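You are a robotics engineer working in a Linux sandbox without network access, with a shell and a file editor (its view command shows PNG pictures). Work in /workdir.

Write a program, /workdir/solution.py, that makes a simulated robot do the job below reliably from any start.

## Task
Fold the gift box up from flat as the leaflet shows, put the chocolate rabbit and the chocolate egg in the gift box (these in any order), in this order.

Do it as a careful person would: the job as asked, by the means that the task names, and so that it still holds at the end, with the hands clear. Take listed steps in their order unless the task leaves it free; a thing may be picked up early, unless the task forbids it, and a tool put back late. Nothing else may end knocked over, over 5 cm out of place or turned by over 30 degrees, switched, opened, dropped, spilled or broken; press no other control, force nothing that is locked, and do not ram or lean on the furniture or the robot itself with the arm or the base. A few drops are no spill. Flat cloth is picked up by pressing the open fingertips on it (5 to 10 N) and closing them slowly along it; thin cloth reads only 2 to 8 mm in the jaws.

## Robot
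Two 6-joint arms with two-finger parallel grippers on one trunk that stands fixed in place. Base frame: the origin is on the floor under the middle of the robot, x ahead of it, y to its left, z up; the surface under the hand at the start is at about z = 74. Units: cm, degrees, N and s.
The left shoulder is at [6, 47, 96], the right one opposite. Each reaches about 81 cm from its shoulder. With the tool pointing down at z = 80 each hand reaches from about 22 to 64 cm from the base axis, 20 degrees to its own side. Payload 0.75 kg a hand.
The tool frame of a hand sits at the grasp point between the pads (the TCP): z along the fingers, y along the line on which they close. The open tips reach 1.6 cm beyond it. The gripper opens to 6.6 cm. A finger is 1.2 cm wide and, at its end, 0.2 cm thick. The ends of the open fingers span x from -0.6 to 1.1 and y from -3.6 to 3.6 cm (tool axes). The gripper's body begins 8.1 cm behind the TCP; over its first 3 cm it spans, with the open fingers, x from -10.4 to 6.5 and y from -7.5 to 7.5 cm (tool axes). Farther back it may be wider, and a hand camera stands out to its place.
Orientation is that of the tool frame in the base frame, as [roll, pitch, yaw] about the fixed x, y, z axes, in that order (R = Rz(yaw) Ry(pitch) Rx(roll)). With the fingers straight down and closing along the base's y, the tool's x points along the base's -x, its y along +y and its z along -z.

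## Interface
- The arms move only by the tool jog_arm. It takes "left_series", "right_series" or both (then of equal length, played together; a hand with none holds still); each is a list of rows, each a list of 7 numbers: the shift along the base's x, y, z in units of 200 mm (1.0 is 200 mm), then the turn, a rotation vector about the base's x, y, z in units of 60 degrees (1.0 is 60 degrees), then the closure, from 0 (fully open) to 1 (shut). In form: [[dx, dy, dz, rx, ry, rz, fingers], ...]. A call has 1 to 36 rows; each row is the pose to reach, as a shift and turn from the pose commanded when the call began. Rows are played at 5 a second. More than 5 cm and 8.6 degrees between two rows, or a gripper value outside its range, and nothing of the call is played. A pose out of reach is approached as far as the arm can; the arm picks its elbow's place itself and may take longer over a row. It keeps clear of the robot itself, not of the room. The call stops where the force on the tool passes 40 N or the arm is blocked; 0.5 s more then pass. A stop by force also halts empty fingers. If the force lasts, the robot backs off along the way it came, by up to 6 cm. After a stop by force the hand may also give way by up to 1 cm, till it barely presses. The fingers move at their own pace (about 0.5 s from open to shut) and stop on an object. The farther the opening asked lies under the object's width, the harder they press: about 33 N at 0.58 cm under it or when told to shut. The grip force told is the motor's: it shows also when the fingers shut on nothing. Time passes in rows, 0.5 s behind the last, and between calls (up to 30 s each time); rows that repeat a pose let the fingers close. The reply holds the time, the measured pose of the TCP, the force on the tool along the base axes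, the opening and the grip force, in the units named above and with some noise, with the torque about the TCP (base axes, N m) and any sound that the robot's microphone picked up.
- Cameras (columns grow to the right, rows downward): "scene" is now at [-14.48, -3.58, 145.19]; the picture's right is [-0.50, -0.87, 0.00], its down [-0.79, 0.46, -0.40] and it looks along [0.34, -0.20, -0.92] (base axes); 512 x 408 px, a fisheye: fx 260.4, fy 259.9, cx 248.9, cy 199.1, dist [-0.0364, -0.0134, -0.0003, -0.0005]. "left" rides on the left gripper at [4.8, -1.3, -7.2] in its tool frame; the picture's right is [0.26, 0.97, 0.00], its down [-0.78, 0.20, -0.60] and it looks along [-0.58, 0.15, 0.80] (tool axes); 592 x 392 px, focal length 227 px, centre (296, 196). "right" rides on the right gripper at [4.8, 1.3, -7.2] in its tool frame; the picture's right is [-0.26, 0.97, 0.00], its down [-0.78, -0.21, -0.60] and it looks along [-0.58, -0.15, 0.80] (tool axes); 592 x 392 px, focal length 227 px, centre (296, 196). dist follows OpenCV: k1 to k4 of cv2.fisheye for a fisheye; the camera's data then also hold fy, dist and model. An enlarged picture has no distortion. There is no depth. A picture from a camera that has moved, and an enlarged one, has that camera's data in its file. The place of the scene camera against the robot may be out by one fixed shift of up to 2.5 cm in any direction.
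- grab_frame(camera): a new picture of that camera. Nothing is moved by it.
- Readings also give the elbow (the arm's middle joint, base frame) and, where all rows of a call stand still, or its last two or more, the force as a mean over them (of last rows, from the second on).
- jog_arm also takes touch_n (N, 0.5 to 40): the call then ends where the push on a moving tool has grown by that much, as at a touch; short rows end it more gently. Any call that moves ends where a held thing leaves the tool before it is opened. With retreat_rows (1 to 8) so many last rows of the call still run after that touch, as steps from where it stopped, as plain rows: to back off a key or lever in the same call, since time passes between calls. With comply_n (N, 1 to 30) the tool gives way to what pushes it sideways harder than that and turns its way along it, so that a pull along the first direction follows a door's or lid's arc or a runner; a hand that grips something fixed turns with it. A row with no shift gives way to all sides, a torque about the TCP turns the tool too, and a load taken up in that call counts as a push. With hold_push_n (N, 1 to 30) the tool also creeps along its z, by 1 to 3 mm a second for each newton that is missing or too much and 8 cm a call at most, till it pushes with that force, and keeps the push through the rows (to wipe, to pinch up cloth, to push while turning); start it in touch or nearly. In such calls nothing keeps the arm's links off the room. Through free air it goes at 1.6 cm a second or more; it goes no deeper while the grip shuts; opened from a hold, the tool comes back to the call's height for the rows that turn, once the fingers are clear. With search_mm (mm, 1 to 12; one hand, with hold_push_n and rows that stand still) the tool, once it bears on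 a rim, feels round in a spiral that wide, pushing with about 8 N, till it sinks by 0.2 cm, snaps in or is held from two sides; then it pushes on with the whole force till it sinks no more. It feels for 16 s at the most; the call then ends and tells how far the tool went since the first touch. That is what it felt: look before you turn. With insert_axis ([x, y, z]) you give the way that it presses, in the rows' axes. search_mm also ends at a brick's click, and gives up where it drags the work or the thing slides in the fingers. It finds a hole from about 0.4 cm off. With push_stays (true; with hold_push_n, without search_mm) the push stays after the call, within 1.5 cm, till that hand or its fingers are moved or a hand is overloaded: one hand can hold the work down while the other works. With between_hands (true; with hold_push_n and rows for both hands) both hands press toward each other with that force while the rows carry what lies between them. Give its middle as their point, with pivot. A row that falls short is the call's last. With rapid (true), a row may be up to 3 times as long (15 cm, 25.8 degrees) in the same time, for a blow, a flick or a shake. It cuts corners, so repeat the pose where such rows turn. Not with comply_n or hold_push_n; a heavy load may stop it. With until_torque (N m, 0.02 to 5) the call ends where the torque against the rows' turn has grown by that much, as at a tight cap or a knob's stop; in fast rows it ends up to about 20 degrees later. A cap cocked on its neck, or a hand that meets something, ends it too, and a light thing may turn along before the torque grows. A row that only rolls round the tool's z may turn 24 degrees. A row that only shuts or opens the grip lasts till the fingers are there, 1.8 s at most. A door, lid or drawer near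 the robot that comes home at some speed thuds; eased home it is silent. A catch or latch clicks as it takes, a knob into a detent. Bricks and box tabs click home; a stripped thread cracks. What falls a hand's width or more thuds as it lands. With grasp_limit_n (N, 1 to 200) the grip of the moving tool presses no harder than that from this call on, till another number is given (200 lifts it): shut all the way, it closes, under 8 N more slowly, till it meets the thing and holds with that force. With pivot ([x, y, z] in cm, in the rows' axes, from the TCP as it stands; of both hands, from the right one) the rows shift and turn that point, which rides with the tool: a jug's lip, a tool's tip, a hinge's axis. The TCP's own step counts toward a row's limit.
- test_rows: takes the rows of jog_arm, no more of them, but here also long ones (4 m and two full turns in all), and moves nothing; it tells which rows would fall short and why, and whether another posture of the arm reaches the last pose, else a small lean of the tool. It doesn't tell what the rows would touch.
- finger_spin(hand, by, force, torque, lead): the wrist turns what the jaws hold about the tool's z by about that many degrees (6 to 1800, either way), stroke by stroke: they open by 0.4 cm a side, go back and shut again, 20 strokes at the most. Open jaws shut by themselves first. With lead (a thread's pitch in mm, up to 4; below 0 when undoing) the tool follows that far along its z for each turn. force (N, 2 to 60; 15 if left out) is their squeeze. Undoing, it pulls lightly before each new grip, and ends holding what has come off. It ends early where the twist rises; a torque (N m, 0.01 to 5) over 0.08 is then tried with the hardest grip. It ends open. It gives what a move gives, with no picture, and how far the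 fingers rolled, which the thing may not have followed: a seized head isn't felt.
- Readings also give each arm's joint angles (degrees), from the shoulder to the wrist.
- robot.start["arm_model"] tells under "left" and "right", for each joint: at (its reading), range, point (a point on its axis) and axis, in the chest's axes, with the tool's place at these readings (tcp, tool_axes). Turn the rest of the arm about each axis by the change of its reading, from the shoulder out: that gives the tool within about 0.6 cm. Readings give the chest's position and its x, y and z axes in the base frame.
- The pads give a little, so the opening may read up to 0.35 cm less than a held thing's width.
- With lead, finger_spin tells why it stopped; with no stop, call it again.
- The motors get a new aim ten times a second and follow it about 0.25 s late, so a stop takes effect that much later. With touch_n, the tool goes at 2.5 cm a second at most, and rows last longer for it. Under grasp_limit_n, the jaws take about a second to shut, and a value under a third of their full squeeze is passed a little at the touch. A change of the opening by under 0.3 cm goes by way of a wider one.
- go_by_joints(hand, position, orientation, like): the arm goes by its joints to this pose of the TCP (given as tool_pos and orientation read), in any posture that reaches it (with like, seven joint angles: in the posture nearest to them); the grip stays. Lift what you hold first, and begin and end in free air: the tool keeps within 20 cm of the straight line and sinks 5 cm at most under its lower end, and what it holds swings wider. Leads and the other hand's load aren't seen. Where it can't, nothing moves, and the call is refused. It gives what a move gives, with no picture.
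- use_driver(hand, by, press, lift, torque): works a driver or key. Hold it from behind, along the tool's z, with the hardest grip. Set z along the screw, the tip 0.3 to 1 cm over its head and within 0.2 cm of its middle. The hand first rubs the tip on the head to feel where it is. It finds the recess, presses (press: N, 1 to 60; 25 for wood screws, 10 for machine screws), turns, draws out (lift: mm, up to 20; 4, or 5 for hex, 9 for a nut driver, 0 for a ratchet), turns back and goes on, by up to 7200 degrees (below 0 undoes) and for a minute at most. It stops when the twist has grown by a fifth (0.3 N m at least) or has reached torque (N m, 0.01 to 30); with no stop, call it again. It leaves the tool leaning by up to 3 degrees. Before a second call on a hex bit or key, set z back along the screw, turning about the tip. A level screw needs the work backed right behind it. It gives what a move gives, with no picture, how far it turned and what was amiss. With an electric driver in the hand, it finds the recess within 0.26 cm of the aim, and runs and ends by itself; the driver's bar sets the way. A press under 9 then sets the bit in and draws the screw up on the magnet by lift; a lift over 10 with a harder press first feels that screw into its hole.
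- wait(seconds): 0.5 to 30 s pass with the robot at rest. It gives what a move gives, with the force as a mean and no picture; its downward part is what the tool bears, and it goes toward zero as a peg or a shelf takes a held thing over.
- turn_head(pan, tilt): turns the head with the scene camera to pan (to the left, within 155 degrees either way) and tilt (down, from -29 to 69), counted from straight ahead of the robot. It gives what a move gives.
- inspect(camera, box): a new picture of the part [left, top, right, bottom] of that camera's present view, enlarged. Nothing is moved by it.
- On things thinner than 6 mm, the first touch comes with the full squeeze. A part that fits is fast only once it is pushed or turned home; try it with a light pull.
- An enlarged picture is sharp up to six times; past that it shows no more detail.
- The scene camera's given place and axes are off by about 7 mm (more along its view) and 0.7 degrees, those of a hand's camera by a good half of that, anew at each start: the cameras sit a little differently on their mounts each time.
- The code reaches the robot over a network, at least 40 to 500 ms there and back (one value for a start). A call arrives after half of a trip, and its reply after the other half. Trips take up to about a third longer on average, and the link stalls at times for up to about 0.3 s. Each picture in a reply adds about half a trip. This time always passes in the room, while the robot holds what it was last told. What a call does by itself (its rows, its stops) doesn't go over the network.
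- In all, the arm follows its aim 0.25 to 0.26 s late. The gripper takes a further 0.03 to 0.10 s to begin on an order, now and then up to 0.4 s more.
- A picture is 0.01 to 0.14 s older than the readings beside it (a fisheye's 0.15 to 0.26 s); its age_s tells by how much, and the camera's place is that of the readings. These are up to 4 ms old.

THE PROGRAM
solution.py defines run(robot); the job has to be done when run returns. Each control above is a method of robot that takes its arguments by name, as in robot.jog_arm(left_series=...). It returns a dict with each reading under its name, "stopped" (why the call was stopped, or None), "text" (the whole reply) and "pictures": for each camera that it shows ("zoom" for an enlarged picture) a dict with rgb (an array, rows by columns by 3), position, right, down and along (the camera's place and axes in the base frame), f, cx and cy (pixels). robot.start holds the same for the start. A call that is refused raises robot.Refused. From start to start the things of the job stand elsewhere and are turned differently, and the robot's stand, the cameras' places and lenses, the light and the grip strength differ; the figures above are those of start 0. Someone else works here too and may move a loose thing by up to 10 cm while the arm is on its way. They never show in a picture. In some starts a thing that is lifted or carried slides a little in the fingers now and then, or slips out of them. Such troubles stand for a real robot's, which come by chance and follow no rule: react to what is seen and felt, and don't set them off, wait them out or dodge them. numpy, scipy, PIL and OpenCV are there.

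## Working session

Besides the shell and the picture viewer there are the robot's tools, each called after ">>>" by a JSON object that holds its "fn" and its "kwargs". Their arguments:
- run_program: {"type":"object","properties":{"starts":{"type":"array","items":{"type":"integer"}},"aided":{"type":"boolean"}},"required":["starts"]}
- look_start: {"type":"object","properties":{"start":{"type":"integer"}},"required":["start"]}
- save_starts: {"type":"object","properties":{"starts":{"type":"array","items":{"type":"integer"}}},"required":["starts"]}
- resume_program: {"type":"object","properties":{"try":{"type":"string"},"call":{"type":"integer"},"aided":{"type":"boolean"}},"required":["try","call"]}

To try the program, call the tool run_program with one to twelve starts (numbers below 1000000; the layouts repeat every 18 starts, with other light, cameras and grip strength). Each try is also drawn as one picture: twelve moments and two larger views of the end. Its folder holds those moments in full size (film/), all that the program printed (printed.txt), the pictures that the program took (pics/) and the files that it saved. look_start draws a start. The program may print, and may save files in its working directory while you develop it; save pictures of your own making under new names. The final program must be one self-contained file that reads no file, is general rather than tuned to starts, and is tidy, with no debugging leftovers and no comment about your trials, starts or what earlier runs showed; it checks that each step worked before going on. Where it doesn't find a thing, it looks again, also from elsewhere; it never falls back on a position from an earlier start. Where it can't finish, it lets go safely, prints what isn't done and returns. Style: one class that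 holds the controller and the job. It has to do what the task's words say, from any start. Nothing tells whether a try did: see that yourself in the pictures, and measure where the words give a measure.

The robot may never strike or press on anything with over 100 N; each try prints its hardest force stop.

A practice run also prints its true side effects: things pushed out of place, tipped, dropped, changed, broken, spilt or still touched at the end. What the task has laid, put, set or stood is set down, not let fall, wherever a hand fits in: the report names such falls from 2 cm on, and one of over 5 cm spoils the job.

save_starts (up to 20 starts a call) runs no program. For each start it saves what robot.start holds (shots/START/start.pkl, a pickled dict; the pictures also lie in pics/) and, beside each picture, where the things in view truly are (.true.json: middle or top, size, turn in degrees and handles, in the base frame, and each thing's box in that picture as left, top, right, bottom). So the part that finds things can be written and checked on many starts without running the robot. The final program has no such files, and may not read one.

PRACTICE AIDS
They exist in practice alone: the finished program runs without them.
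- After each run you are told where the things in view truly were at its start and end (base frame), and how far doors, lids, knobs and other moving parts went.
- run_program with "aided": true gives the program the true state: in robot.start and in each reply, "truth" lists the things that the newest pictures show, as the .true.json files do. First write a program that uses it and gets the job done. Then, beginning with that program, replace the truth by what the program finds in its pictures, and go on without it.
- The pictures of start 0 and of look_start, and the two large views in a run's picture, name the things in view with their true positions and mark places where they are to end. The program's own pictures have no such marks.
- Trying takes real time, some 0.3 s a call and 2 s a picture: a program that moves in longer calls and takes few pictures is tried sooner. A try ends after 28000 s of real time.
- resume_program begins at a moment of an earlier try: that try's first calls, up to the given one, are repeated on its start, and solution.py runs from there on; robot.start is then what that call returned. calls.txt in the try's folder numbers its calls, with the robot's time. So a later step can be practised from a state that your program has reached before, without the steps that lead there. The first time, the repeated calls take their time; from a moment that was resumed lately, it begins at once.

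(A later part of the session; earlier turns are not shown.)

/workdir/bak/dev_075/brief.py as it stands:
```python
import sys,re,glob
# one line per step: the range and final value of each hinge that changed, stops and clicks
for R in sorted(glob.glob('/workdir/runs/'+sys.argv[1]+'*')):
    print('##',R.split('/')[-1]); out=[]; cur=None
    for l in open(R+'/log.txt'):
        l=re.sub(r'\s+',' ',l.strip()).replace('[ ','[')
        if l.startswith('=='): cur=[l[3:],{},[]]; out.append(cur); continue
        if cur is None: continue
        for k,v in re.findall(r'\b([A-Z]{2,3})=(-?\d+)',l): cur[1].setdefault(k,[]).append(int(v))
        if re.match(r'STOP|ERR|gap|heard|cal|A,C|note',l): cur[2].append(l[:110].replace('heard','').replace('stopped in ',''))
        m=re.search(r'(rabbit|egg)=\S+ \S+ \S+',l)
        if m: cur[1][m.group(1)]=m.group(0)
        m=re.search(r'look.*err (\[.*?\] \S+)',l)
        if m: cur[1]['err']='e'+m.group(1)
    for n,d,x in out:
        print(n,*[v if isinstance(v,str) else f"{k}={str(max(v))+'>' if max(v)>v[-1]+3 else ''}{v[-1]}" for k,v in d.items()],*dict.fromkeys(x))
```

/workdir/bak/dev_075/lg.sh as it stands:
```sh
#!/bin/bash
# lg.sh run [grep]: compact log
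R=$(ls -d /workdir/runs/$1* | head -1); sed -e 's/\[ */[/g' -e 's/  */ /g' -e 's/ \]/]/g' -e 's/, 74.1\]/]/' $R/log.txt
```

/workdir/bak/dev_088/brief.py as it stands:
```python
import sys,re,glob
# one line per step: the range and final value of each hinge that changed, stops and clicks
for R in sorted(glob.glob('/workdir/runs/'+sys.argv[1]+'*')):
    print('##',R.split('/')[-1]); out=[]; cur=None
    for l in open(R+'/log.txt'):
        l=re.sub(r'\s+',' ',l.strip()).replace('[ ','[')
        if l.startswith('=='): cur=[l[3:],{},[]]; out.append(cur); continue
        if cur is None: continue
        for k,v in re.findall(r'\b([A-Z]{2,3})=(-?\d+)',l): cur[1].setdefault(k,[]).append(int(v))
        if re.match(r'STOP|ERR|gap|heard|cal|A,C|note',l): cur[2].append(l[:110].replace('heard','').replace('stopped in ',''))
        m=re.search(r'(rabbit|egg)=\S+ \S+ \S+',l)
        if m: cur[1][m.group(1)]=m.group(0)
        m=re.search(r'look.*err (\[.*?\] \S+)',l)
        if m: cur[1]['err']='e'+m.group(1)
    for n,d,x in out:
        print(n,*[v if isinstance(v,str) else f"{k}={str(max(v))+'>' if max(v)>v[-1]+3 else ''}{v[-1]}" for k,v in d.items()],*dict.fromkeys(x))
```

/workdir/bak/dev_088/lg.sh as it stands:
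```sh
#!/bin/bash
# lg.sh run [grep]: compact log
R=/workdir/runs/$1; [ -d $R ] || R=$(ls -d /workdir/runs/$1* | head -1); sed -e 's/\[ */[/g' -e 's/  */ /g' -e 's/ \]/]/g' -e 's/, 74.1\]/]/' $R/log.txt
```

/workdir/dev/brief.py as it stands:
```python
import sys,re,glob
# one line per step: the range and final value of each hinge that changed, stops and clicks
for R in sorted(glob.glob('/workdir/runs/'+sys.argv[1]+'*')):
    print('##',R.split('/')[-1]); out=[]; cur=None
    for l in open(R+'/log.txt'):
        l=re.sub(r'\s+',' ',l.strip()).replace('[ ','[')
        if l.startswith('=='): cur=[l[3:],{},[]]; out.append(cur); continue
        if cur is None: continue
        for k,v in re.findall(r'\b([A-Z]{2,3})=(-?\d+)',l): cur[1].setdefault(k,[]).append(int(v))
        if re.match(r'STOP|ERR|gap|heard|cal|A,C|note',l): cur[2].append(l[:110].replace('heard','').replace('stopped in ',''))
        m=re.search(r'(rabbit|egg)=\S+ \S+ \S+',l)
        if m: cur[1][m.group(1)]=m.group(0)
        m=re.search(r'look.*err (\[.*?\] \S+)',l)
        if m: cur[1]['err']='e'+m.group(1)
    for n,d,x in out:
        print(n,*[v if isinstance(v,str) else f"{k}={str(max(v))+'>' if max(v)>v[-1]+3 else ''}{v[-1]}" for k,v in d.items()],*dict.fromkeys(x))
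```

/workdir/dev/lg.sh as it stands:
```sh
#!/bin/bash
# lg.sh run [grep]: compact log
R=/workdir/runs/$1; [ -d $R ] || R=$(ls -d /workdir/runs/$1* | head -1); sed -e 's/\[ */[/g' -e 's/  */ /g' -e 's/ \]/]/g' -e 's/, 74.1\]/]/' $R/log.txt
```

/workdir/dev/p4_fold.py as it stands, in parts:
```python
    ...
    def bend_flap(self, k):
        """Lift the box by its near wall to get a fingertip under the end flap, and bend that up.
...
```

>>> {"fn": "run_program", "kwargs": {"starts": [2,6,12,13,9,16], "aided": true}}

```text
start 2: the program ran to its end; ended at 1213 s after 585 calls; force stops 0; side effects: none; picture: runs/091_start2/film.png
truly, at the start (base frame, cm): gift box middle [33.8, 4.1, 74.1], turned 114.0 degrees; chocolate rabbit middle [46.3, 24.8, 77.9], turned -32.0 degrees; gift box inside top [33.4, 4.0, 74.3], turned 114.0 degrees; chocolate egg middle [31.7, -37.2, 75.5], turned -152.0 degrees; gift box right front ear middle [36.7, 18.3, 74.1], turned to 0.0 degrees (shut 90.0, open 0.0); gift box left inner wall middle [40.8, -11.5, 74.1], turned to 0.0 degrees (shut 90.0, open 0.0); gift box front wall middle [41.6, 7.7, 74.1], turned to 0.0 degrees (shut 90.0, open 0.0); gift box left wall top middle [39.7, -9.1, 74.1], turned to 0.0 degrees (shut 90.0, open 0.0); gift box left outer wall middle [38.6, -6.6, 74.1], turned to 0.0 degrees (shut 90.0, open 0.0); gift box left back ear middle [30.9, -10.0, 74.1], turned to 0.0 degrees (shut 90.0, open 0.0); gift box right outer wall middle [29.0, 14.9, 74.1], turned to 0.0 degrees (shut 90.0, open 0.0); gift box right wall top middle [27.9, 17.4, 74.1], turned to 0.0 degrees (shut 90.0, open 0.0); gift box right inner wall middle [26.8, 19.8, 74.1], turned to 0.0 degrees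 (shut 90.0, open 0.0); gift box left front ear middle [46.3, -3.1, 74.1], turned to 0.0 degrees (shut 90.0, open 0.0); gift box right back ear middle [21.3, 11.3, 74.1], turned to 0.0 degrees (shut 90.0, open 0.0); gift box back wall middle [26.0, 0.6, 74.1], turned to 0.0 degrees (shut 90.0, open 0.0)
truly, at the end (base frame, cm): gift box middle [36.4, 0.9, 74.1], turned 89.0 degrees; chocolate rabbit middle [37.3, 6.2, 78.2], turned 1.0 degrees; gift box inside top [36.0, 0.9, 74.3], turned 89.0 degrees; chocolate egg middle [35.9, -2.2, 75.8], turned -90.0 degrees; gift box right wall top middle [36.5, 9.9, 79.0], turned to 85.7 degrees (shut 90.0, open 0.0); gift box left wall top middle [36.3, -8.1, 79.0], turned to 83.6 degrees (shut 90.0, open 0.0); gift box right outer wall middle [36.5, 10.2, 76.6], turned to 89.4 degrees (shut 90.0, open 0.0); gift box right back ear middle [32.9, 9.9, 76.6], turned to 89.5 degrees (shut 90.0, open 0.0); gift box left outer wall middle [36.3, -8.5, 76.6], turned to 89.4 degrees (shut 90.0, open 0.0); gift box left back ear middle [32.8, -8.1, 76.6], turned to 89.5 degrees (shut 90.0, open 0.0); gift box right inner wall middle [36.5, 9.5, 76.6], turned to 93.4 degrees (shut 90.0, open 0.0); gift box left inner wall middle [36.4, -7.8, 76.7], turned to 95.5 degrees (shut 90.0, open 0.0)
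truly, parts that move: gift box right front ear turns from 90 (shut) to 0 (open) degrees: 0 at the start, -40.1 to 166.3 on the way, 89.5 at the end; gift box left inner wall turns from 90 (shut) to 0 (open) degrees: 0 at the start, -3.3 to 108.7 on the way, 95.5 at the end; gift box front wall turns from 90 (shut) to 0 (open) degrees: 0 at the start, 0 to 149.5 on the way, 86.7 at the end; gift box left wall top turns from 90 (shut) to 0 (open) degrees: 0 at the start, 0 to 157.3 on the way, 83.6 at the end; gift box left outer wall turns from 90 (shut) to 0 (open) degrees: 0 at the start, -0.1 to 90.5 on the way, 89.4 at the end; gift box left back ear turns from 90 (shut) to 0 (open) degrees: 0 at the start, -31.2 to 162.4 on the way, 89.5 at the end; gift box right outer wall turns from 90 (shut) to 0 (open) degrees: 0 at the start, -0.8 to 90.9 on the way, 89.4 at the end; gift box right wall top turns from 90 (shut) to 0 (open) degrees: 0 at the start, 0 to 152.8 on the way, 85.7 at the end
trying again: the egg has slipped out of the fingers
Done: the box is folded and latched, and both chocolates are in it.

start 6: the program ran to its end; ended at 1103 s after 547 calls; force stops 0; side effects: none; picture: runs/091_start6/film.png
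truly, at the start (base frame, cm): gift box middle [45.7, -3.2, 74.1], turned -76.0 degrees; chocolate rabbit middle [53.3, 25.8, 77.9], turned 38.0 degrees; gift box inside top [46.1, -3.1, 74.3], turned -76.0 degrees; chocolate egg middle [43.3, -30.4, 75.5], turned -151.0 degrees; gift box left front ear middle [34.8, 6.2, 74.1], turned to 0.0 degrees (shut 90.0, open 0.0); gift box left inner wall middle [41.7, 13.5, 74.1], turned to 0.0 degrees (shut 90.0, open 0.0); gift box left wall top middle [42.3, 10.9, 74.1], turned to 0.0 degrees (shut 90.0, open 0.0); gift box left outer wall middle [42.9, 8.2, 74.1], turned to 0.0 degrees (shut 90.0, open 0.0); gift box right front ear middle [40.3, -16.5, 74.1], turned to 0.0 degrees (shut 90.0, open 0.0); gift box front wall middle [37.4, -5.2, 74.1], turned to 0.0 degrees (shut 90.0, open 0.0); gift box left back ear middle [51.2, 10.2, 74.1], turned to 0.0 degrees (shut 90.0, open 0.0); gift box right wall top middle [49.2, -17.2, 74.1], turned to 0.0 degrees (shut 90.0, open 0.0); gift box right inner wall middle [49.8, -19.8, 74.1], turned to 0.0 degrees (shut 90.0, open 0.0); gift box right outer wall middle [48.5, -14.6, 74.1], turned to 0.0 degrees (shut 90.0, open 0.0); gift box back wall middle [54.1, -1.1, 74.1], turned to -0.0 degrees (shut 90.0, open 0.0); gift box right back ear middle [56.7, -12.5, 74.1], turned to 0.0 degrees (shut 90.0, open 0.0)
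truly, at the end (base frame, cm): gift box middle [36.1, 1.8, 74.1], turned -91.0 degrees; chocolate rabbit middle [35.5, 5.3, 78.2], turned 5.0 degrees; gift box inside top [36.5, 1.8, 74.3], turned -91.0 degrees; chocolate egg middle [36.0, -2.4, 75.8], turned -90.0 degrees; gift box left wall top middle [36.3, 10.8, 79.0], turned to 83.2 degrees (shut 90.0, open 0.0); gift box left outer wall middle [36.3, 11.1, 76.6], turned to 89.4 degrees (shut 90.0, open 0.0); gift box left inner wall middle [36.2, 10.4, 76.7], turned to 95.9 degrees (shut 90.0, open 0.0); gift box right wall top middle [36.0, -7.2, 79.0], turned to 82.4 degrees (shut 90.0, open 0.0); gift box right outer wall middle [35.9, -7.6, 76.6], turned to 89.4 degrees (shut 90.0, open 0.0); gift box right front ear middle [32.4, -7.2, 76.5], turned to 89.5 degrees (shut 90.0, open 0.0); gift box right inner wall middle [36.0, -6.8, 76.7], turned to 96.7 degrees (shut 90.0, open 0.0)
truly, parts that move: gift box left front ear turns from 90 (shut) to 0 (open) degrees: 0 at the start, -36 to 162.1 on the way, 89.5 at the end; gift box left inner wall turns from 90 (shut) to 0 (open) degrees: 0 at the start, -2.3 to 107.7 on the way, 95.9 at the end; gift box left wall top turns from 90 (shut) to 0 (open) degrees: 0 at the start, 0 to 156.2 on the way, 83.2 at the end; gift box left outer wall turns from 90 (shut) to 0 (open) degrees: 0 at the start, -0.1 to 90.7 on the way, 89.4 at the end; gift box right front ear turns from 90 (shut) to 0 (open) degrees: 0 at the start, -36 to 160.2 on the way, 89.5 at the end; gift box front wall turns from 90 (shut) to 0 (open) degrees: 0 at the start, 0 to 148.4 on the way, 87.4 at the end; gift box left back ear turns from 90 (shut) to 0 (open) degrees: 0 at the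 start, -28.1 to 166.4 on the way, 89.5 at the end; gift box right wall top turns from 90 (shut) to 0 (open) degrees: 0 at the start, 0 to 147.4 on the way, 82.4 at the end
Done: the box is folded and latched, and both chocolates are in it.

start 12: the program ran to its end; ended at 1124 s after 588 calls; force stops 0; side effects: none; picture: runs/091_start12/film.png
truly, at the start (base frame, cm): gift box middle [31.0, -7.8, 74.1], turned 45.0 degrees; chocolate rabbit middle [37.8, 23.1, 77.9], turned -14.0 degrees; gift box inside top [30.8, -7.6, 74.3], turned 45.0 degrees; chocolate egg middle [22.0, -33.0, 75.5], turned -137.0 degrees; gift box right back ear middle [33.4, 6.4, 74.1], turned to 0.0 degrees (shut 90.0, open 0.0); gift box right wall top middle [41.3, 2.4, 74.1], turned to 0.0 degrees (shut 90.0, open 0.0); gift box right outer wall middle [39.4, 0.5, 74.1], turned to 0.0 degrees (shut 90.0, open 0.0); gift box right inner wall middle [43.2, 4.3, 74.1], turned to 0.0 degrees (shut 90.0, open 0.0); gift box left front ear middle [28.7, -22.1, 74.1], turned to 0.0 degrees (shut 90.0, open 0.0); gift box front wall middle [37.1, -13.9, 74.1], turned to 0.0 degrees (shut 90.0, open 0.0); leaflet middle [58.1, 6.2, 87.3], turned -82.0 degrees; gift box back wall middle [25.0, -1.8, 74.1], turned to 0.0 degrees (shut 90.0, open 0.0); gift box right front ear middle [45.3, -5.6, 74.1], turned to 0.0 degrees (shut 90.0, open 0.0); gift box left outer wall middle [22.7, -16.1, 74.1], turned to 0.0 degrees (shut 90.0, open 0.0); gift box left inner wall middle [18.9, -20.0, 74.1], turned to 0.0 degrees (shut 90.0, open 0.0); glue stick middle [66.8, -53.5, 78.8], turned -70.0 degrees
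truly, at the end (base frame, cm): gift box middle [36.8, 2.2, 74.1], turned 91.0 degrees; chocolate rabbit middle [36.6, 6.5, 78.2], turned -2.0 degrees; gift box inside top [36.4, 2.2, 74.3], turned 91.0 degrees; chocolate egg middle [36.3, -1.9, 75.8], turned -89.0 degrees; gift box right wall top middle [36.6, 11.2, 79.0], turned to 83.6 degrees (shut 90.0, open 0.0); gift box right outer wall middle [36.6, 11.5, 76.6], turned to 89.4 degrees (shut 90.0, open 0.0); gift box right back ear middle [33.1, 11.1, 76.6], turned to 89.5 degrees (shut 90.0, open 0.0); gift box right inner wall middle [36.6, 10.8, 76.7], turned to 95.5 degrees (shut 90.0, open 0.0); gift box left wall top middle [37.0, -6.9, 79.0], turned to 80.9 degrees (shut 90.0, open 0.0); gift box left back ear middle [33.4, -6.9, 76.6], turned to 89.5 degrees (shut 90.0, open 0.0); gift box left outer wall middle [37.0, -7.2, 76.6], turned to 89.5 degrees (shut 90.0, open 0.0); gift box left inner wall middle [37.0, -6.5, 76.7], turned to 98.1 degrees (shut 90.0, open 0.0); glue stick middle [66.8, -53.5, 78.8], turned -70.0 degrees
truly, parts that move: gift box right back ear turns from 90 (shut) to 0 (open) degrees: 0 at the start, -44.9 to 166.3 on the way, 89.5 at the end; gift box right wall top turns from 90 (shut) to 0 (open) degrees: 0 at the start, -0.6 to 156.1 on the way, 83.6 at the end; gift box right outer wall turns from 90 (shut) to 0 (open) degrees: 0 at the start, -0.1 to 91.1 on the way, 89.4 at the end; gift box right inner wall turns from 90 (shut) to 0 (open) degrees: 0 at the start, -1.5 to 108.5 on the way, 95.5 at the end; gift box left front ear turns from 90 (shut) to 0 (open) degrees: 0 at the start, -58.3 to 165 on the way, 89.5 at the end; gift box front wall turns from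 90 (shut) to 0 (open) degrees: 0 at the start, 0 to 154.6 on the way, 89 at the end; gift box back wall turns from 90 (shut) to 0 (open) degrees: 0 at the start, 0 to 150.6 on the way, 87.2 at the end; gift box right front ear turns from 90 (shut) to 0 (open) degrees: 0 at the start, -58.3 to 166.6 on the way, 89.5 at the end
Done: the box is folded and latched, and both chocolates are in it.

start 13: the program ran to its end; ended at 1144 s after 610 calls; force stops 0; side effects: none; picture: runs/091_start13/film.png
truly, at the start (base frame, cm): gift box middle [38.3, -1.2, 74.1], turned -69.0 degrees; chocolate rabbit middle [45.8, 30.7, 77.9], turned -167.0 degrees; gift box inside top [38.7, -1.0, 74.3], turned -69.0 degrees; chocolate egg middle [47.4, -25.8, 75.5], turned 107.0 degrees; gift box left back ear middle [42.0, 12.7, 74.1], turned to 0.0 degrees (shut 90.0, open 0.0); gift box left wall top middle [33.2, 12.4, 74.1], turned to 0.0 degrees (shut 90.0, open 0.0); gift box right outer wall middle [42.5, -12.2, 74.1], turned to 0.0 degrees (shut 90.0, open 0.0); gift box left inner wall middle [32.2, 14.9, 74.1], turned to 0.0 degrees (shut 90.0, open 0.0); gift box right front ear middle [34.6, -15.1, 74.1], turned to 0.0 degrees (shut 90.0, open 0.0); gift box left outer wall middle [34.1, 9.8, 74.1], turned to 0.0 degrees (shut 90.0, open 0.0); gift box right wall top middle [43.5, -14.7, 74.1], turned to 0.0 degrees (shut 90.0, open 0.0); gift box right inner wall middle [44.5, -17.2, 74.1], turned to 0.0 degrees (shut 90.0, open 0.0); gift box right back ear middle [50.4, -9.1, 74.1], turned to -0.0 degrees (shut 90.0, open 0.0); gift box front wall middle [30.3, -4.2, 74.1], turned to 0.0 degrees (shut 90.0, open 0.0); gift box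 back wall middle [46.3, 1.9, 74.1], turned to 0.0 degrees (shut 90.0, open 0.0); leaflet middle [62.2, 8.0, 87.3], turned -91.0 degrees
truly, at the end (base frame, cm): gift box middle [35.6, 1.3, 74.1], turned -90.0 degrees; chocolate rabbit middle [35.2, 5.2, 78.2], turned -178.0 degrees; gift box inside top [36.0, 1.3, 74.3], turned -90.0 degrees; chocolate egg middle [35.4, -2.5, 75.8], turned 92.0 degrees; gift box left wall top middle [35.6, 10.4, 79.0], turned to 83.1 degrees (shut 90.0, open 0.0); gift box left outer wall middle [35.6, 10.7, 76.6], turned to 89.4 degrees (shut 90.0, open 0.0); gift box left front ear middle [32.0, 10.3, 76.6], turned to 89.5 degrees (shut 90.0, open 0.0); gift box left inner wall middle [35.6, 10.0, 76.7], turned to 96.0 degrees (shut 90.0, open 0.0); gift box right wall top middle [35.6, -7.7, 79.0], turned to 81.0 degrees (shut 90.0, open 0.0); gift box right outer wall middle [35.6, -8.0, 76.6], turned to 89.4 degrees (shut 90.0, open 0.0); gift box right front ear middle [32.1, -7.7, 76.6], turned to 89.5 degrees (shut 90.0, open 0.0); gift box right inner wall middle [35.6, -7.3, 76.7], turned to 98.0 degrees (shut 90.0, open 0.0); gift box right back ear middle [39.2, -7.7, 76.6], turned to 89.5 degrees (shut 90.0, open 0.0)
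truly, parts that move: gift box left back ear turns from 90 (shut) to 0 (open) degrees: 0 at the start, -57.2 to 166.8 on the way, 89.5 at the end; gift box left wall top turns from 90 (shut) to 0 (open) degrees: 0 at the start, 0 to 154.1 on the way, 83.1 at the end; gift box right outer wall turns from 90 (shut) to 0 (open) degrees: 0 at the start, -0.1 to 90.6 on the way, 89.4 at the end; gift box left inner wall turns from 90 (shut) to 0 (open) degrees: 0 at the start, -0.1 to 103 on the way, 96 at the end; gift box right front ear turns from 90 (shut) to 0 (open) degrees: 0 at the start, -34.7 to 160.5 on the way, 89.5 at the end; gift box left outer wall turns from 90 (shut) to 0 (open) degrees: 0 at the start, -0.2 to 90.7 on the way, 89.4 at the end; gift box right wall top turns from 90 (shut) to 0 (open) degrees: 0 at the start, 0 to 157.5 on the way, 81 at the end; gift box right inner wall turns from 90 (shut) to 0 (open) degrees: 0 at the start, -3.9 to 109.5 on the way, 98 at the end
trying again: stopped in row 9 (right hand): the held thing left the tool; the commanded pose is now the measured one
Done: the box is folded and latched, and both chocolates are in it.

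start 9: the program ran to its end; ended at 1368 s after 642 calls; force stops 0; side effects: none; picture: runs/091_start9/film.png
truly, at the start (base frame, cm): gift box middle [39.5, -16.0, 74.1], turned 85.0 degrees; chocolate rabbit middle [39.0, 18.4, 77.9], turned 144.0 degrees; gift box inside top [39.1, -15.9, 74.3], turned 85.0 degrees; chocolate egg middle [59.6, -42.6, 75.5], turned -170.0 degrees; gift box right back ear middle [32.1, -3.6, 74.1], turned to 0.0 degrees (shut 90.0, open 0.0); gift box right wall top middle [40.7, -1.5, 74.1], turned to 0.0 degrees (shut 90.0, open 0.0); gift box right inner wall middle [41.0, 1.1, 74.1], turned to 0.0 degrees (shut 90.0, open 0.0); gift box right outer wall middle [40.5, -4.3, 74.1], turned to 0.0 degrees (shut 90.0, open 0.0); gift box back wall middle [30.9, -15.2, 74.1], turned to 0.0 degrees (shut 90.0, open 0.0); gift box left inner wall middle [38.0, -33.1, 74.1], turned to 0.0 degrees (shut 90.0, open 0.0); gift box right front ear middle [48.9, -5.1, 74.1], turned to 0.0 degrees (shut 90.0, open 0.0); gift box left wall top middle [38.2, -30.4, 74.1], turned to 0.0 degrees (shut 90.0, open 0.0); gift box left front ear middle [46.9, -28.3, 74.1], turned to 0.0 degrees (shut 90.0, open 0.0); gift box left outer wall middle [38.5, -27.7, 74.1], turned to 0.0 degrees (shut 90.0, open 0.0); gift box front wall middle [48.0, -16.7, 74.1], turned to 0.0 degrees (shut 90.0, open 0.0); gift box left back ear middle [30.1, -26.9, 74.1], turned to 0.0 degrees (shut 90.0, open 0.0)
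truly, at the end (base frame, cm): gift box middle [37.0, 3.8, 74.1], turned 96.0 degrees; chocolate rabbit middle [36.8, 7.8, 78.2], turned -174.0 degrees; gift box inside top [36.6, 3.7, 74.3], turned 96.0 degrees; chocolate egg middle [37.6, 1.2, 75.8], turned -84.0 degrees; gift box right wall top middle [36.0, 12.8, 79.0], turned to 82.6 degrees (shut 90.0, open 0.0); gift box right outer wall middle [36.0, 13.1, 76.6], turned to 89.4 degrees (shut 90.0, open 0.0); gift box right back ear middle [32.5, 12.4, 76.5], turned to 89.5 degrees (shut 90.0, open 0.0); gift box right inner wall middle [36.1, 12.4, 76.7], turned to 96.5 degrees (shut 90.0, open 0.0); gift box left wall top middle [37.9, -5.2, 79.0], turned to 82.0 degrees (shut 90.0, open 0.0); gift box left back ear middle [34.4, -5.6, 76.5], turned to 89.5 degrees (shut 90.0, open 0.0); gift box left outer wall middle [38.0, -5.5, 76.6], turned to 89.4 degrees (shut 90.0, open 0.0); gift box left inner wall middle [37.9, -4.8, 76.7], turned to 97.0 degrees (shut 90.0, open 0.0); gift box back wall middle [30.8, 3.1, 76.6], turned to 87.4 degrees (shut 90.0, open 0.0); gift box front wall middle [43.2, 4.4, 76.6], turned to 86.6 degrees (shut 90.0, open 0.0)
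truly, parts that move: gift box right back ear turns from 90 (shut) to 0 (open) degrees: 0 at the start, -27.9 to 156.3 on the way, 89.5 at the end; gift box right wall top turns from 90 (shut) to 0 (open) degrees: 0 at the start, 0 to 154.1 on the way, 82.6 at the end; gift box right inner wall turns from 90 (shut) to 0 (open) degrees: 0 at the start, -1.8 to 109.3 on the way, 96.5 at the end; gift box right outer wall turns from 90 (shut) to 0 (open) degrees: 0 at the start, -0.2 to 90.8 on the way, 89.4 at the end; gift box back wall turns from 90 (shut) to 0 (open) degrees: 0 at the start, 0 to 146.6 on the way, 87.4 at the end; gift box left inner wall turns from 90 (shut) to 0 (open) degrees: 0 at the start, -5.8 to 108.8 on the way, 97 at the end; gift box right front ear turns from 90 (shut) to 0 (open) degrees: 0 at the start, -21.8 to 172 on the way, 89.5 at the end; gift box left wall top turns from 90 (shut) to 0 (open) degrees: 0 at the start, 0 to 147.2 on the way, 82 at the end
Done: the box is folded and latched, and both chocolates are in it.

start 16: the program ran to its end; ended at 1195 s after 608 calls; force stops 2, the hardest at 40 N; side effects: none; picture: runs/091_start16/film.png
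truly, at the start (base frame, cm): gift box middle [30.4, -0.4, 74.1], turned -113.0 degrees; chocolate rabbit middle [38.9, 23.1, 77.9], turned -56.0 degrees; gift box inside top [30.8, -0.5, 74.3], turned -113.0 degrees; chocolate egg middle [47.8, -29.1, 75.5], turned 99.0 degrees; gift box right back ear middle [33.6, -14.4, 74.1], turned to 0.0 degrees (shut 90.0, open 0.0); gift box right outer wall middle [25.8, -11.2, 74.1], turned to 0.0 degrees (shut 90.0, open 0.0); gift box right wall top middle [24.8, -13.7, 74.1], turned to 0.0 degrees (shut 90.0, open 0.0); gift box right inner wall middle [23.7, -16.2, 74.1], turned to 0.0 degrees (shut 90.0, open 0.0); gift box back wall middle [38.3, -3.7, 74.1], turned to 0.0 degrees (shut 90.0, open 0.0); gift box left front ear middle [27.2, 13.7, 74.1], turned to 0.0 degrees (shut 90.0, open 0.0); gift box right front ear middle [18.1, -7.8, 74.1], turned to 0.0 degrees (shut 90.0, open 0.0); gift box left outer wall middle [35.0, 10.5, 74.1], turned to 0.0 degrees (shut 90.0, open 0.0); gift box front wall middle [22.5, 3.0, 74.1], turned to 0.0 degrees (shut 90.0, open 0.0); gift box left wall top middle [36.1, 13.0, 74.1], turned to 0.0 degrees (shut 90.0, open 0.0); gift box left inner wall middle [37.1, 15.5, 74.1], turned to 0.0 degrees (shut 90.0, open 0.0); gift box left back ear middle [42.7, 7.1, 74.1], turned to 0.0 degrees (shut 90.0, open 0.0)
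truly, at the end (base frame, cm): gift box middle [35.9, 2.4, 74.1], turned -88.0 degrees; chocolate rabbit middle [34.9, 6.1, 78.2], turned -4.0 degrees; gift box inside top [36.3, 2.4, 74.3], turned -88.0 degrees; chocolate egg middle [35.8, -2.0, 75.8], turned 93.0 degrees; gift box left wall top middle [35.6, 11.4, 79.0], turned to 83.6 degrees (shut 90.0, open 0.0); gift box left outer wall middle [35.6, 11.7, 76.6], turned to 89.4 degrees (shut 90.0, open 0.0); gift box left front ear middle [32.0, 11.3, 76.6], turned to 89.5 degrees (shut 90.0, open 0.0); gift box left inner wall middle [35.6, 11.0, 76.7], turned to 95.5 degrees (shut 90.0, open 0.0); gift box right wall top middle [36.2, -6.7, 79.0], turned to 84.5 degrees (shut 90.0, open 0.0); gift box right outer wall middle [36.2, -7.0, 76.6], turned to 89.4 degrees (shut 90.0, open 0.0); gift box right front ear middle [32.6, -6.8, 76.6], turned to 89.5 degrees (shut 90.0, open 0.0); gift box right inner wall middle [36.2, -6.3, 76.7], turned to 94.6 degrees (shut 90.0, open 0.0); gift box front wall middle [29.6, 2.2, 76.6], turned to 86.5 degrees (shut 90.0, open 0.0)
truly, parts that move: gift box right back ear turns from 90 (shut) to 0 (open) degrees: 0 at the start, -23.6 to 162.8 on the way, 89.5 at the end; gift box right outer wall turns from 90 (shut) to 0 (open) degrees: 0 at the start, -0.1 to 90.6 on the way, 89.4 at the end; gift box right wall top turns from 90 (shut) to 0 (open) degrees: 0 at the start, 0 to 155.4 on the way, 84.5 at the end; gift box right inner wall turns from 90 (shut) to 0 (open) degrees: 0 at the start, 0 to 108.7 on the way, 94.6 at the end; gift box back wall turns from 90 (shut) to 0 (open) degrees: 0 at the start, 0 to 144.6 on the way, 86.2 at the end; gift box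 left front ear turns from 90 (shut) to 0 (open) degrees: 0 at the start, -27.9 to 164.1 on the way, 89.5 at the end; gift box right front ear turns from 90 (shut) to 0 (open) degrees: 0 at the start, -27.9 to 165.7 on the way, 89.5 at the end; gift box left outer wall turns from 90 (shut) to 0 (open) degrees: 0 at the start, -0.1 to 90.6 on the way, 89.4 at the end
trying again: stopped in row 7 (right hand): the force on the tool passed its limit at 40 N (the readings are from after the stop); the commanded pose is now the measured one
trying again: stopped in row 5 (right hand): the force on the tool passed its limit at 40 N (the readings are from after the stop); the commanded pose is now the measured one
trying again: a hand fell short of its pose
Done: the box is folded and latched, and both chocolates are in it.
```

```bash
cd /workdir; cp -r dev bak/dev_091
python3 dev/brief.py 091 | sed -e 's/ e\[[^]]*\] *-\?[0-9.]*//' | grep -vE "^(drag|survey|calibrate|park|stow)" | cut -c1-175 | awk '/^##/{print;next} {print}' | grep -E "^##|STOP|ERR|gap|crease|pick|put|latch|back_off|curl" 
```

```text
## 091_start12
pick['egg'] #36 egg=[36.1, -32.2, 77.1]-134,1
put['egg', 0] #48 egg=[36.1, -32.1, 75.5]-134,0
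pick['rabbit'] #59 rabbit=[36.2, 41.0, 79.8]-15,1
put['rabbit', 0] #67 rabbit=[35.6, 41.0, 77.9]-15,0
crease[1] #87 BW=38>12 FW=5>1 LOW=1 ROW=2
crease[-1] #124 BW=28>16 FW=30>9 ROW=2
raise_wall[-1] #148 BW=146>89 LBE=-22 RBE=-22 gap -0.3
curl_flap[1] #416 RWT=155>93 RIW=6>2 ROW=5>0 RFE=100>93 RBE=99>92
latch[1] #465 RIW=108>96 RWT=83 : click, click
curl_flap[-1] #476 LOW=7>0 LWT=154>93 LIW=6>2 LBE=99>91 LFE=99>91
roll_end[-1] #513 LOW=89 LWT=100>95 LIW=64 LFE=90 STOP row 6 (right hand): the held thing left the tool; the commanded pose is now the measured one
latch[-1] #526 LIW=110>98 LWT=81 : click, click
pick['egg'] #545 egg=[36.2, -1.8, 82.5]-90,2
put['egg'] #555 egg=[36.1, -2.0, 75.8]-90,1
pick['rabbit'] #566 rabbit=[36.9, 6.2, 85.1]-2,2
put['rabbit'] #580 rabbit=[36.5, 6.4, 78.2]-2,2
## 091_start13
pick['egg'] #35 egg=[45.9, -28.6, 77.1]108,0
put['egg', 0] #43 egg=[45.8, -28.8, 75.5]108,0
pick['rabbit'] #54 rabbit=[46.1, 40.8, 79.8]-169,1
put['rabbit', 0] #62 rabbit=[45.9, 40.5, 77.9]-169,0
crease[1] #93 BW=5>1 FW=37>12 ROW=2 LOW=2
crease[-1] #130 BW=31>9 FW=25>15 LOW=2 ROW=2
curl_flap[1] #409 LWT=152>91 LIW=6>2 LOW=6>0 LBE=97>92 LFE=98>92
latch[1] #458 LIW=103>96 LWT=99>82 : click, click
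curl_flap[-1] #475 RWT=156>94 RIW=6>2 ROW=6>0 RBE=100>93 RFE=100>89
roll_end[-1] #512 ROW=89 RFE=90 RWT=97 RIW=62 RBE=90 STOP row 3 (right hand): the held thing left the tool; the commanded pose is now the measured one
latch[-1] #525 RIW=110>98 RWT=97>81 : click, click
pick['egg'] #550 egg=[45.0, -25.5, 75.5]100,0 STOP row 9 (right hand): the held thing left the tool; the commanded pose is now the measured one ERR stow row 9 (right hand): th
back_off[] #559
pick['egg'] #571 egg=[35.5, -2.1, 82.5]92,1
put['egg'] #581 egg=[35.4, -2.4, 75.8]92,0
pick['rabbit'] #592 rabbit=[35.5, 4.9, 85.2]-178,1
put['rabbit'] #602 rabbit=[35.2, 5.2, 78.2]-178,1
## 091_start16
pick['rabbit'] #36 rabbit=[37.5, 40.4, 79.5]-58,2
put['rabbit', 0] #44 rabbit=[37.3, 40.7, 77.9]-58,0
back_off[] #60
back_off[] #78
crease[1] #88 FW=34>10 BW=5>1 ROW=2 LOW=2
crease[-1] #125 BW=32>10 FW=22>14 LOW=2
raise_wall[-1] #149 FW=143>87 LFE=-13 RFE=-13 gap -0.3
curl_flap[1] #406 LWT=158>94 LIW=6>2 LOW=6>0 LBE=101>92 LFE=101>91
roll_end[1] #443 LOW=89 LWT=100>94 LIW=66 LBE=90 STOP row 5 (left hand): the held thing left the tool; the commanded pose is now the measured one
latch[1] #456 LIW=109>96 LWT=82 : click, click
curl_flap[-1] #473 RWT=154>92 RIW=6>2 ROW=5>0 RBE=99>90 RFE=99>92
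latch[-1] #522 RIW=79 RWT=85 ERR latch a hand fell short of its pose
back_off[] #527 RBE=87 RFE=88 RIW=40 ROW=52 RWT=76
latch[-1] #556 RIW=109>95 ROW=90 RWT=83 : click, click
pick['egg'] #569 egg=[36.0, -1.9, 82.5]93,1
put['egg'] #579 egg=[35.8, -2.0, 75.8]93,0
pick['rabbit'] #590 rabbit=[35.5, 6.1, 85.3]-2,6
put['rabbit'] #600 rabbit=[34.9, 6.1, 78.2]-4,0
## 091_start2
pick['rabbit'] #36 rabbit=[47.0, 42.6, 79.6]-30,1
put['rabbit', 0] #44 rabbit=[46.8, 42.6, 78.0]-30,1
crease[1] #75 BW=34>8 FW=5>1 LOW=2 ROW=2
crease[-1] #112 BW=25>14 FW=33>11 ROW=2 LOW=2
curl_flap[1] #393 RWT=151>91 RIW=7>2 ROW=5>0 RFE=93 RBE=96>91
latch[1] #442 RIW=111>94 RWT=97>85 BW=87 ROW=90 : click, click
curl_flap[-1] #459 LOW=5>0 LWT=156>94 LIW=6>2 LBE=100>90 LFE=100>92
latch[-1] #508 LIW=109>96 LWT=83 : click, click
pick['egg'] #521 egg=[34.3, -18.1, 75.5]-117,0
put['egg'] #531 ERR put the egg has slipped out of the fingers ERR stow the egg has slipped out of the fingers
back_off[] #532
pick['egg'] #546 egg=[35.5, -2.4, 82.2]-90,0
put['egg'] #556 egg=[35.9, -2.2, 75.8]-90,0
pick['rabbit'] #567 rabbit=[37.0, 6.1, 84.9]4,5
put['rabbit'] #577 rabbit=[37.3, 6.2, 78.2]1,0
## 091_start6
pick['rabbit'] #36 rabbit=[46.0, 40.6, 79.4]46,1
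put['rabbit', 0] #48 rabbit=[45.9, 40.7, 77.9]46,0
crease[1] #68 FW=33>9 BW=5>1
crease[-1] #104 BW=33>11 FW=26>13 LOW=2 ROW=2
raise_wall[-1] #128 FW=145>88 LFE=-17 RFE=-17 gap -0.2
curl_flap[1] #385 LWT=156>93 LIW=6>2 LOW=7>0 LBE=100>93 LFE=100>90
roll_end[1] #422 LOW=89 LBE=97>91 LFE=97>90 LIW=69 LWT=100>92 STOP row 6 (left hand): the held thing left the tool; the commanded pose is now the measured one
latch[1] #435 LIW=108>96 LWT=82 : click, click
curl_flap[-1] #446 ROW=4>0 RWT=145>87 RIW=6>2
latch[-1] #495 RIW=109>97 RWT=82 : click, click
pick['egg'] #508 egg=[36.1, -1.9, 82.5]-91,1
put['egg'] #518 egg=[35.9, -2.4, 75.8]-90,0
pick['rabbit'] #529 rabbit=[35.9, 5.2, 84.9]5,1
put['rabbit'] #539 rabbit=[35.6, 5.3, 78.2]5,1
## 091_start9
pick['rabbit'] #36 rabbit=[39.4, 41.1, 79.9]142,2
put['rabbit', 0] #44 rabbit=[39.3, 41.2, 77.9]142,1
crease[1] #64 BW=33>8 FW=5>1
crease[1] #112 BW=35>10 LOW=2 ROW=2 FW=1
crease[-1] #149 BW=25>15 FW=32>10
curl_flap[1] #461 RWT=153>92 RFE=97 RIW=7>2 ROW=6>0 RBE=98>87
roll_end[1] #498 ROW=89 RBE=99>90 RIW=60 RWT=100 RFE=95>90 STOP row 7 (left hand): the held thing left the tool; the commanded pose is now the measured one
latch[1] #511 RIW=109>97 RWT=97>82 : click, click
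curl_flap[-1] #534 LWT=146>87 LIW=18>11 LOW=9>0 LBE=96 LFE=99>93
roll_end[-1] #571 LOW=89 LFE=95>91 LIW=61 LWT=99 LBE=91 STOP row 3 (right hand): the held thing left the tool; the commanded pose is now the measured one
latch[-1] #584 LIW=109>97 LWT=98>82 : click, click
pick['egg'] #603 egg=[37.9, 1.4, 82.5]-85,3
put['egg'] #613 egg=[37.6, 1.2, 75.8]-84,1
pick['rabbit'] #624 rabbit=[37.3, 7.8, 85.1]-175,2
put['rabbit'] #634 rabbit=[36.9, 7.8, 78.3]-174,2
```

```bash
cd /workdir; dev/lg.sh 091_start16 | awk '/== drag/{f=1} f' | head -42 | cut -c1-170; echo ......; dev/lg.sh 091_start16 | awk '/== roll_end\[-1\]/{f=1} f' | head -34 | cut -c1-200
```

```text
== drag[] #53
#54 l[-0.1 11.8 7.2] e[-0.1 0.1 -0.1] F4 w0.0 r[0.1 11.7 7.3] e[0.1 -0. -0.] F7 w0.0
#55 l[-0.2 11.7 1.4] e[-0.2 -0. -0.1] F7 w0.0 r[0.1 11.8 1.4] e[0.1 0.1 -0.1] F7 w0.0
#56 glance [-0. 0.] err [-0.3 0.3] 
#57 l[0.1 11.6 0.6] e[0.1 -0.1 0.3] F19 w0.0 r[0.2 12. 0.2] e[0.2 0.3 -0.1] F17 w0.0
#58 l[0.1 11.6 0.5] e[0.1 -0.1 0.2] F15 w0.0 r[0.2 11.9 0.2] e[0.2 0.2 -0.1] F15 w0.0
#59 l[0.1 11.6 0.4] e[0.1 -0.1 0.] F18 w0.0 r[0.2 11.9 0.4] e[0.2 0.2 -0.] F19 w0.0
 STOP stopped in row 7 (right hand): the force on the tool passed its limit at 40 N (the readings are from after the stop); the commanded pose is now the me
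#60 l[-2.7 14.8 0.7] e[0. 0. 0.] F12 w0.0 r[-5.1 7.1 0.5] e[0. 0. 0.] F7 w0.0 box=[33.1, 2.7, 74.2]-94,0
ERR drag stopped in row 7 (right hand): the force on the tool passed its limit at 40 N (the readings are from after the stop); the commanded pose is now the measured one
== back_off[] #60
#61 l[-2.5 14.6 0.8] e[0.2 -0.2 0.1] F7 w1.5
#62 l[-2.6 14.5 10.2] e[0.1 -0.2 0.2] F10 w1.5
#63 r[-5. 7. 0.7] e[0.1 -0.1 0.2] F3 w1.5 box=[33.1, 2.2, 74.2]-94,0
#64 r[-4.8 7.4 10.1] e[0.2 0.2 0.1] F9 w1.5
#65 l[-2.3 14.6 10.3] e[0.3 -0.1 0.3] F15 w3.0
#66 l[-2.3 14.7 10.3] e[0.3 -0.1 0.3] F13 w3.0
#67 r[-5. 7. 10.5] e[0.1 -0.2 0.5] F8 w3.0
#68 r[-5.1 6.9 10.5] e[0. -0.2 0.5] F8 w3.0
#69 l[-4.2 25.8 13.7] e[-0.3 0.1 -0.3] F14 w3.0 r[-12.4 13.2 13.4] e[0.1 0.2 -0.6] F15 w3.0
#71 look [32.6 2.3] -3.8 scale 0.999 err [-0.4 0.2] 0.2 
 folds w1 w0 e0 e0 f0 f0 e0 e15 e15 e0
== drag[] #71
#72 l[-0.3 12. 6.8] e[-0.3 0.3 -0.5] F6 w0.0 r[0.1 11.9 6.9] e[0.1 0.2 -0.4] F7 w0.0
#73 l[-0.4 12.1 0.8] e[-0.4 0.4 -0.7] F6 w0.0 r[0.2 12. 1.] e[0.2 0.3 -0.5] F5 w0.0
#74 glance [-0. -0.] err [-0.4 0.2] 
#75 l[-0.2 11.8 0.4] e[-0.2 0.1 0.1] F24 w0.0 r[0.2 12. 0.4] e[0.2 0.3 0.1] F27 w0.0
#76 l[-0.1 11.8 0.4] e[-0.1 0. 0.1] F21 w0.0 r[0.1 11.9 0.3] e[0.2 0.2 0.] F21 w0.0
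#77 l[-0.1 11.8 0.4] e[-0.2 0.1 -0.] F22 w0.0 r[0.1 11.9 0.4] e[0.2 0.2 -0.] F26 w0.0
 STOP stopped in row 5 (right hand): the force on the tool passed its limit at 40 N (the readings are from after the stop); the commanded pose is now the me
#78 l[-0.8 13.5 0.4] e[0. 0. 0.] F7 w0.0 r[-3. 9.6 0.5] e[0. 0. 0.] F10 w0.0 box=[34.4, 3.8]-85,0
ERR drag stopped in row 5 (right hand): the force on the tool passed its limit at 40 N (the readings are from after the stop); the commanded pose is now the measured one
== back_off[] #78
#79 l[-0.8 13.1 0.8] e[0. -0.4 0.4] F7 w1.4
#80 l[-0.8 13.3 10.4] e[0.1 -0.2 0.4] F9 w1.5
#81 r[-2.9 9.5 0.7] e[0.1 -0. 0.2] F4 w1.4 box=[34.5, 3.5, 74.2]-85,0
#82 r[-2.9 9.8 10.1] e[0.1 0.2 0.1] F9 w1.5
#83 l[-0.5 13.2 10.6] e[0.3 -0.3 0.6] F11 w3.0
#84 l[-0.5 13.2 10.6] e[0.3 -0.2 0.6] F10 w3.0
#85 r[-3.1 9.6 10.4] e[-0.1 -0. 0.4] F8 w3.0
#86 r[-3.1 9.5 10.5] e[-0.1 -0. 0.5] F7 w3.0
#87 l[2.1 23.2 13.6] e[-0.3 0.3 -0.4] F14 w3.0 r[-5.1 19.1 13.8] e[0. 0.1 -0.2] F16 w3.0
......
== roll_end[-1] #510
#511 r[-0. 13.2 3.8] e[-0. 0. -0.2] F6 w6.6
#512 r[-0. 12.9 2.4] e[-0. -0. -0.1] F14 w6.6
#513 r[-0.1 9.8 3.7] e[-0.1 -0. 0.2] F11 w6.6 ROW=38
#514 r[0. 7.7 5.8] e[0. 0. -0.2] F12 w6.6 ROW=80
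#515 r[-0.1 7. 6.] e[-0.1 0.2 -0.1] F23 w6.6 box=[35.8, 2.0]-89,0 RBE=92 ROW=91
#516 r[-0.2 7.8 4.9] e[-0.2 -0.1 0.1] F14 w3.3 RBE=94 RFE=94
#517 r[-0. 7.5 4.7] e[-0. -0.3 0.1] F19 w3.3 RBE=90 RFE=92 RWT=90
#518 r[-0.1 7.4 4.2] e[-0.1 -0.3 0.1] F22 w3.3 RIW=9 RWT=99
#519 r[0.1 7.5 3.] e[0.1 -0.2 0.] F7 w3.3 RIW=31
#520 r[0.2 7.3 2.] e[0.2 -0.4 0.] F10 w3.3 RIW=40
#521 r[0.1 7.8 1.7] e[0.1 -0.3 0.1] F19 w2.5 RFE=90 RIW=55
#522 r[0.1 8. 1.8] e[0.1 -0.5 0.3] F23 w2.0 RIW=66 ROW=89 RWT=94
== latch[-1] #522
#523 r[0.2 8.2 1.8] e[0.2 -0.8 0.3] F27 w1.8 RIW=79 RWT=85
#524 r[0.2 8.2 1.8] e[0.2 -0.8 0.7] F18 w1.8
#525 r[0.1 8.2 1.7] e[0.1 -0.8 0.9] F21 w1.9
#526 r[0.1 8.2 1.5] e[0.1 -0.8 0.9] F18 w1.9
 right hand out of reach, approached as far as the arm can: row 1 (row 1: the arm can't take that pose from this posture; short by 0.0 cm and 3.0 degrees)
#527 r[0.1 8.2 1.5] e[0. 0. 0.] F1 w2.6
ERR latch a hand fell short of its pose
== back_off[] #527
#528 r[0.3 8.3 0.5] e[0.2 0.1 -1.] F22 w4.1
#529 r[0. 8. 10.3] e[-0.1 -0.2 0.3] F8 w4.1
#530 l[0.3 3.2 0.7] e[0.2 -0.1 0.2] F12 w1.5 RBE=87 RFE=88 RIW=40 ROW=54 RWT=76
#531 l[0.3 3.1 10.3] e[0.2 -0.2 0.3] F8 w1.5 ROW=52
#532 r[-0.2 7.8 10.6] e[-0.3 -0.4 0.6] F19 w5.6
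#533 r[-0.2 7.8 10.6] e[-0.3 -0.4 0.6] F19 w5.6
#534 l[0.4 3. 10.5] e[0.2 -0.3 0.5] F12 w3.0
#535 l[0.4 3.1 10.5] e[0.2 -0.3 0.5] F12 w3.0
#536 l[1.5 23.1 13.8] e[-0. 0.2 -0.2] F15 w3.0 r[-0.5 19.2 13.9] e[0.1 0.1 -0.1] F15 w5.6
#537 look [35.4 2.3] 1.3 scale 1.002 err [-0.4 0.2] 0.3 
 folds w86 w88 e90 e55 f155 f95 e90 e105 e120 e120
#538 egg unseen true [47.8, -29.1] 99.0
```

```bash
cd /workdir; dev/lg.sh 091_start2 | awk '/== stow/{f=1} f' | head -32 | cut -c1-150; echo ......; dev/lg.sh 091_start13 | awk '/== stow/{f=1} f' | head -16 | cut -c1-150; python3 dev/brief.py 091_start9 | sed -e 's/ e\[[^]]*\] *-\?[0-9.]*//' | cut -c1-100 | head -40
```

```text
== stow['egg'] #521
== pick['egg'] #521
 grasp -1 [0. -0.] spin 30 turn 58 room 0.7
#522 r[4.2 37.4 8.4] e[0.1 -0.1 -0.1] F8 w6.6
#523 egg r0 [31.3 -37.6] y118 m0.05 true [31.7, -37.2] -152.0
#524 r[3.9 38.1 6.8] e[0.1 0.1 -0.2] F7 w6.6
#525 r[3.9 38.1 1.8] e[0. 0.2 -0.] F8 w6.6
#526 r[3.9 38.2 1.4] e[0.1 0.2 0.1] F17 w6.6
#527 r[3.6 38.6 1.4] e[-0.2 0.7 0.1] F20 w5.3 egg=[32.0, -37.8, 75.5]-152,0
#528 glance [-0. -0.] err [-0. -0.4] 
#529 r[3.7 38. 3.2] e[-0.1 0. 0.4] F4 w4.0 egg=[31.9, -37.5, 75.5]-152,0
#530 r[-0.2 3.7 8.1] e[-0.2 -0.1 0.1] F23 w0.0 egg=[34.3, -18.1, 75.5]-117,0
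#531 glance [0. -0.] err [-0. -0.4] 
== put['egg'] #531
#532 r[-0.1 3.8 2.7] e[-0.1 -0. 0.1] F5 w0.0
ERR put the egg has slipped out of the fingers
ERR stow the egg has slipped out of the fingers
== back_off[] #532
#533 r[-0. 3.9 2.5] e[-0. 0.1 -0.1] F9 w1.5
#534 r[-0.1 3.7 10.2] e[-0.1 -0.1 0.2] F10 w1.5
#535 l[-3.8 38.7 27.7] e[-0.1 0. 0.7] F6 w1.5
#536 l[-3.8 38.7 27.7] e[-0.1 0. 0.7] F6 w1.5
#537 r[-0.2 3.6 10.4] e[-0.2 -0.2 0.4] F15 w3.0
#538 r[-0.2 3.6 10.5] e[-0.2 -0.2 0.5] F10 w3.0
#539 l[-3.6 38.6 27.6] e[0.1 -0.1 0.6] F12 w3.0
#540 l[-3.6 38.6 27.6] e[0.1 -0. 0.6] F11 w3.0
#541 r[-0. 3.9 13.8] e[-0. 0.1 -0.2] F9 w3.0
#542 l[-3.7 38.7 27.3] e[0. 0. 0.3] F8 w3.0 r[2.4 39.4 26.9] e[0.1 0.1 -0.1] F12 w3.0
#543 egg unseen true [34.3, -18.1] -117.0
#544 egg unseen true [34.3, -18.1] -117.0
#545 egg r0 [33.8 -18.1] y149 m0.04 true [34.3, -18.1] -117.0
== stow['egg'] #546
......
== stow['egg'] #550
== pick['egg'] #550
 grasp -1 [0. -0.] spin -73 turn -16 room 0.7
#551 r[-9.6 30. 8.8] e[0. -0.2 0.3] F7 w6.6
#552 egg r0 [45.9 -29.] y19 m0.05 true [45.8, -28.8] 108.0
#553 r[-9.7 30.4 7.] e[0. -0.2 0.] F7 w6.6
#554 r[-9.9 30.6 1.9] e[-0.1 0.1 0.1] F6 w6.6
#555 r[-9.9 30.7 1.3] e[-0.1 0.1 0.] F8 w6.6
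#556 r[-9.8 30.7 1.2] e[-0. 0.2 -0.1] F7 w4.6
#557 glance [0. 0.] err [0. -0.] 
#558 r[-9.7 30.7 2.8] e[0. 0.2 -0.] F9 w4.6 egg=[45.7, -28.7, 77.1]109,0
 STOP stopped in row 9 (right hand): the held thing left the tool; the commanded pose is now the measured one
#559 r[-6.4 20.5 2.7] e[0. 0. 0.] F13 w2.8 egg=[45.0, -25.5, 75.5]100,0
ERR stow stopped in row 9 (right hand): the held thing left the tool; the commanded pose is now the measured one
== back_off[] #559
#560 r[-6.3 20.6 2.6] e[0.1 0.1 -0.1] F4 w4.3
## 091_start9
survey[] #0 egg=[59.6, -42.6, 75.5]-170,0
calibrate[] #8
park['rabbit'] #34
pick['rabbit'] #36 rabbit=[39.4, 41.1, 79.9]142,2
put['rabbit', 0] #44 rabbit=[39.3, 41.2, 77.9]142,1
drag[0] #53
crease[1] #64 BW=33>8 FW=5>1
drag[0] #87
drag[0] #101
crease[1] #112 BW=35>10 LOW=2 ROW=2 FW=1
drag[0] #135 LOW=0 ROW=0
crease[-1] #149 BW=25>15 FW=32>10
raise_wall[-1] #173 BW=143>87 LBE=-13 RBE=-13
drag[0] #198
raise_wall[1] #209 FW=139>85 LFE=-9 RFE=-9
drag[1, 0] #234
fold_ears[1, 30] #245 RFE=66>34 RBE=69>36 BW=85
bend_flap[1] #270 BW=87 RIW=13>1 ROW=1 RWT=65>40
fold_ears[-1, 30] #295 LFE=69>36 FW=82 BW=94>87 LBE=37>18
fold_ears[-1, 30] #320 BW=94>87 LBE=46>23
drag[1, 0] #339
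bend_flap[-1] #350 BW=92>87 LIW=26>11 LOW=2 LWT=64>38
fold_ears[1, 90] #375 RFE=172>77 FW=80>69 RBE=156>87 BW=82>77
fold_ears[-1, 90] #407 FW=75 LFE=165>93 BW=92>72 LBE=171>96 LOW=0
right_walls[-1] #439 BW=88 FW=86 LBE=123>97 LFE=118>93
curl_flap[1] #461 RWT=153>92 RFE=97 RIW=7>2 ROW=6>0 RBE=98>87
lift_end[1] #492 RIW=-2 RWT=90>78 ROW=40>18
roll_end[1] #498 ROW=89 RBE=99>90 RIW=60 RWT=100 RFE=95>90 STOP row 7 (left hand): the held thing le
latch[1] #511 RIW=109>97 RWT=97>82 : click, click
curl_flap[-1] #534 LWT=146>87 LIW=18>11 LOW=9>0 LBE=96 LFE=99>93
lift_end[-1] #565 LIW=0 LWT=99>85 LOW=44>20
roll_end[-1] #571 LOW=89 LFE=95>91 LIW=61 LWT=99 LBE=91 STOP row 3 (right hand): the held thing left
latch[-1] #584 LIW=109>97 LWT=98>82 : click, click
stow['egg'] #603
pick['egg'] #603 egg=[37.9, 1.4, 82.5]-85,3
put['egg'] #613 egg=[37.6, 1.2, 75.8]-84,1
stow['rabbit'] #624
pick['rabbit'] #624 rabbit=[37.3, 7.8, 85.1]-175,2
put['rabbit'] #634 rabbit=[36.9, 7.8, 78.3]-174,2
```

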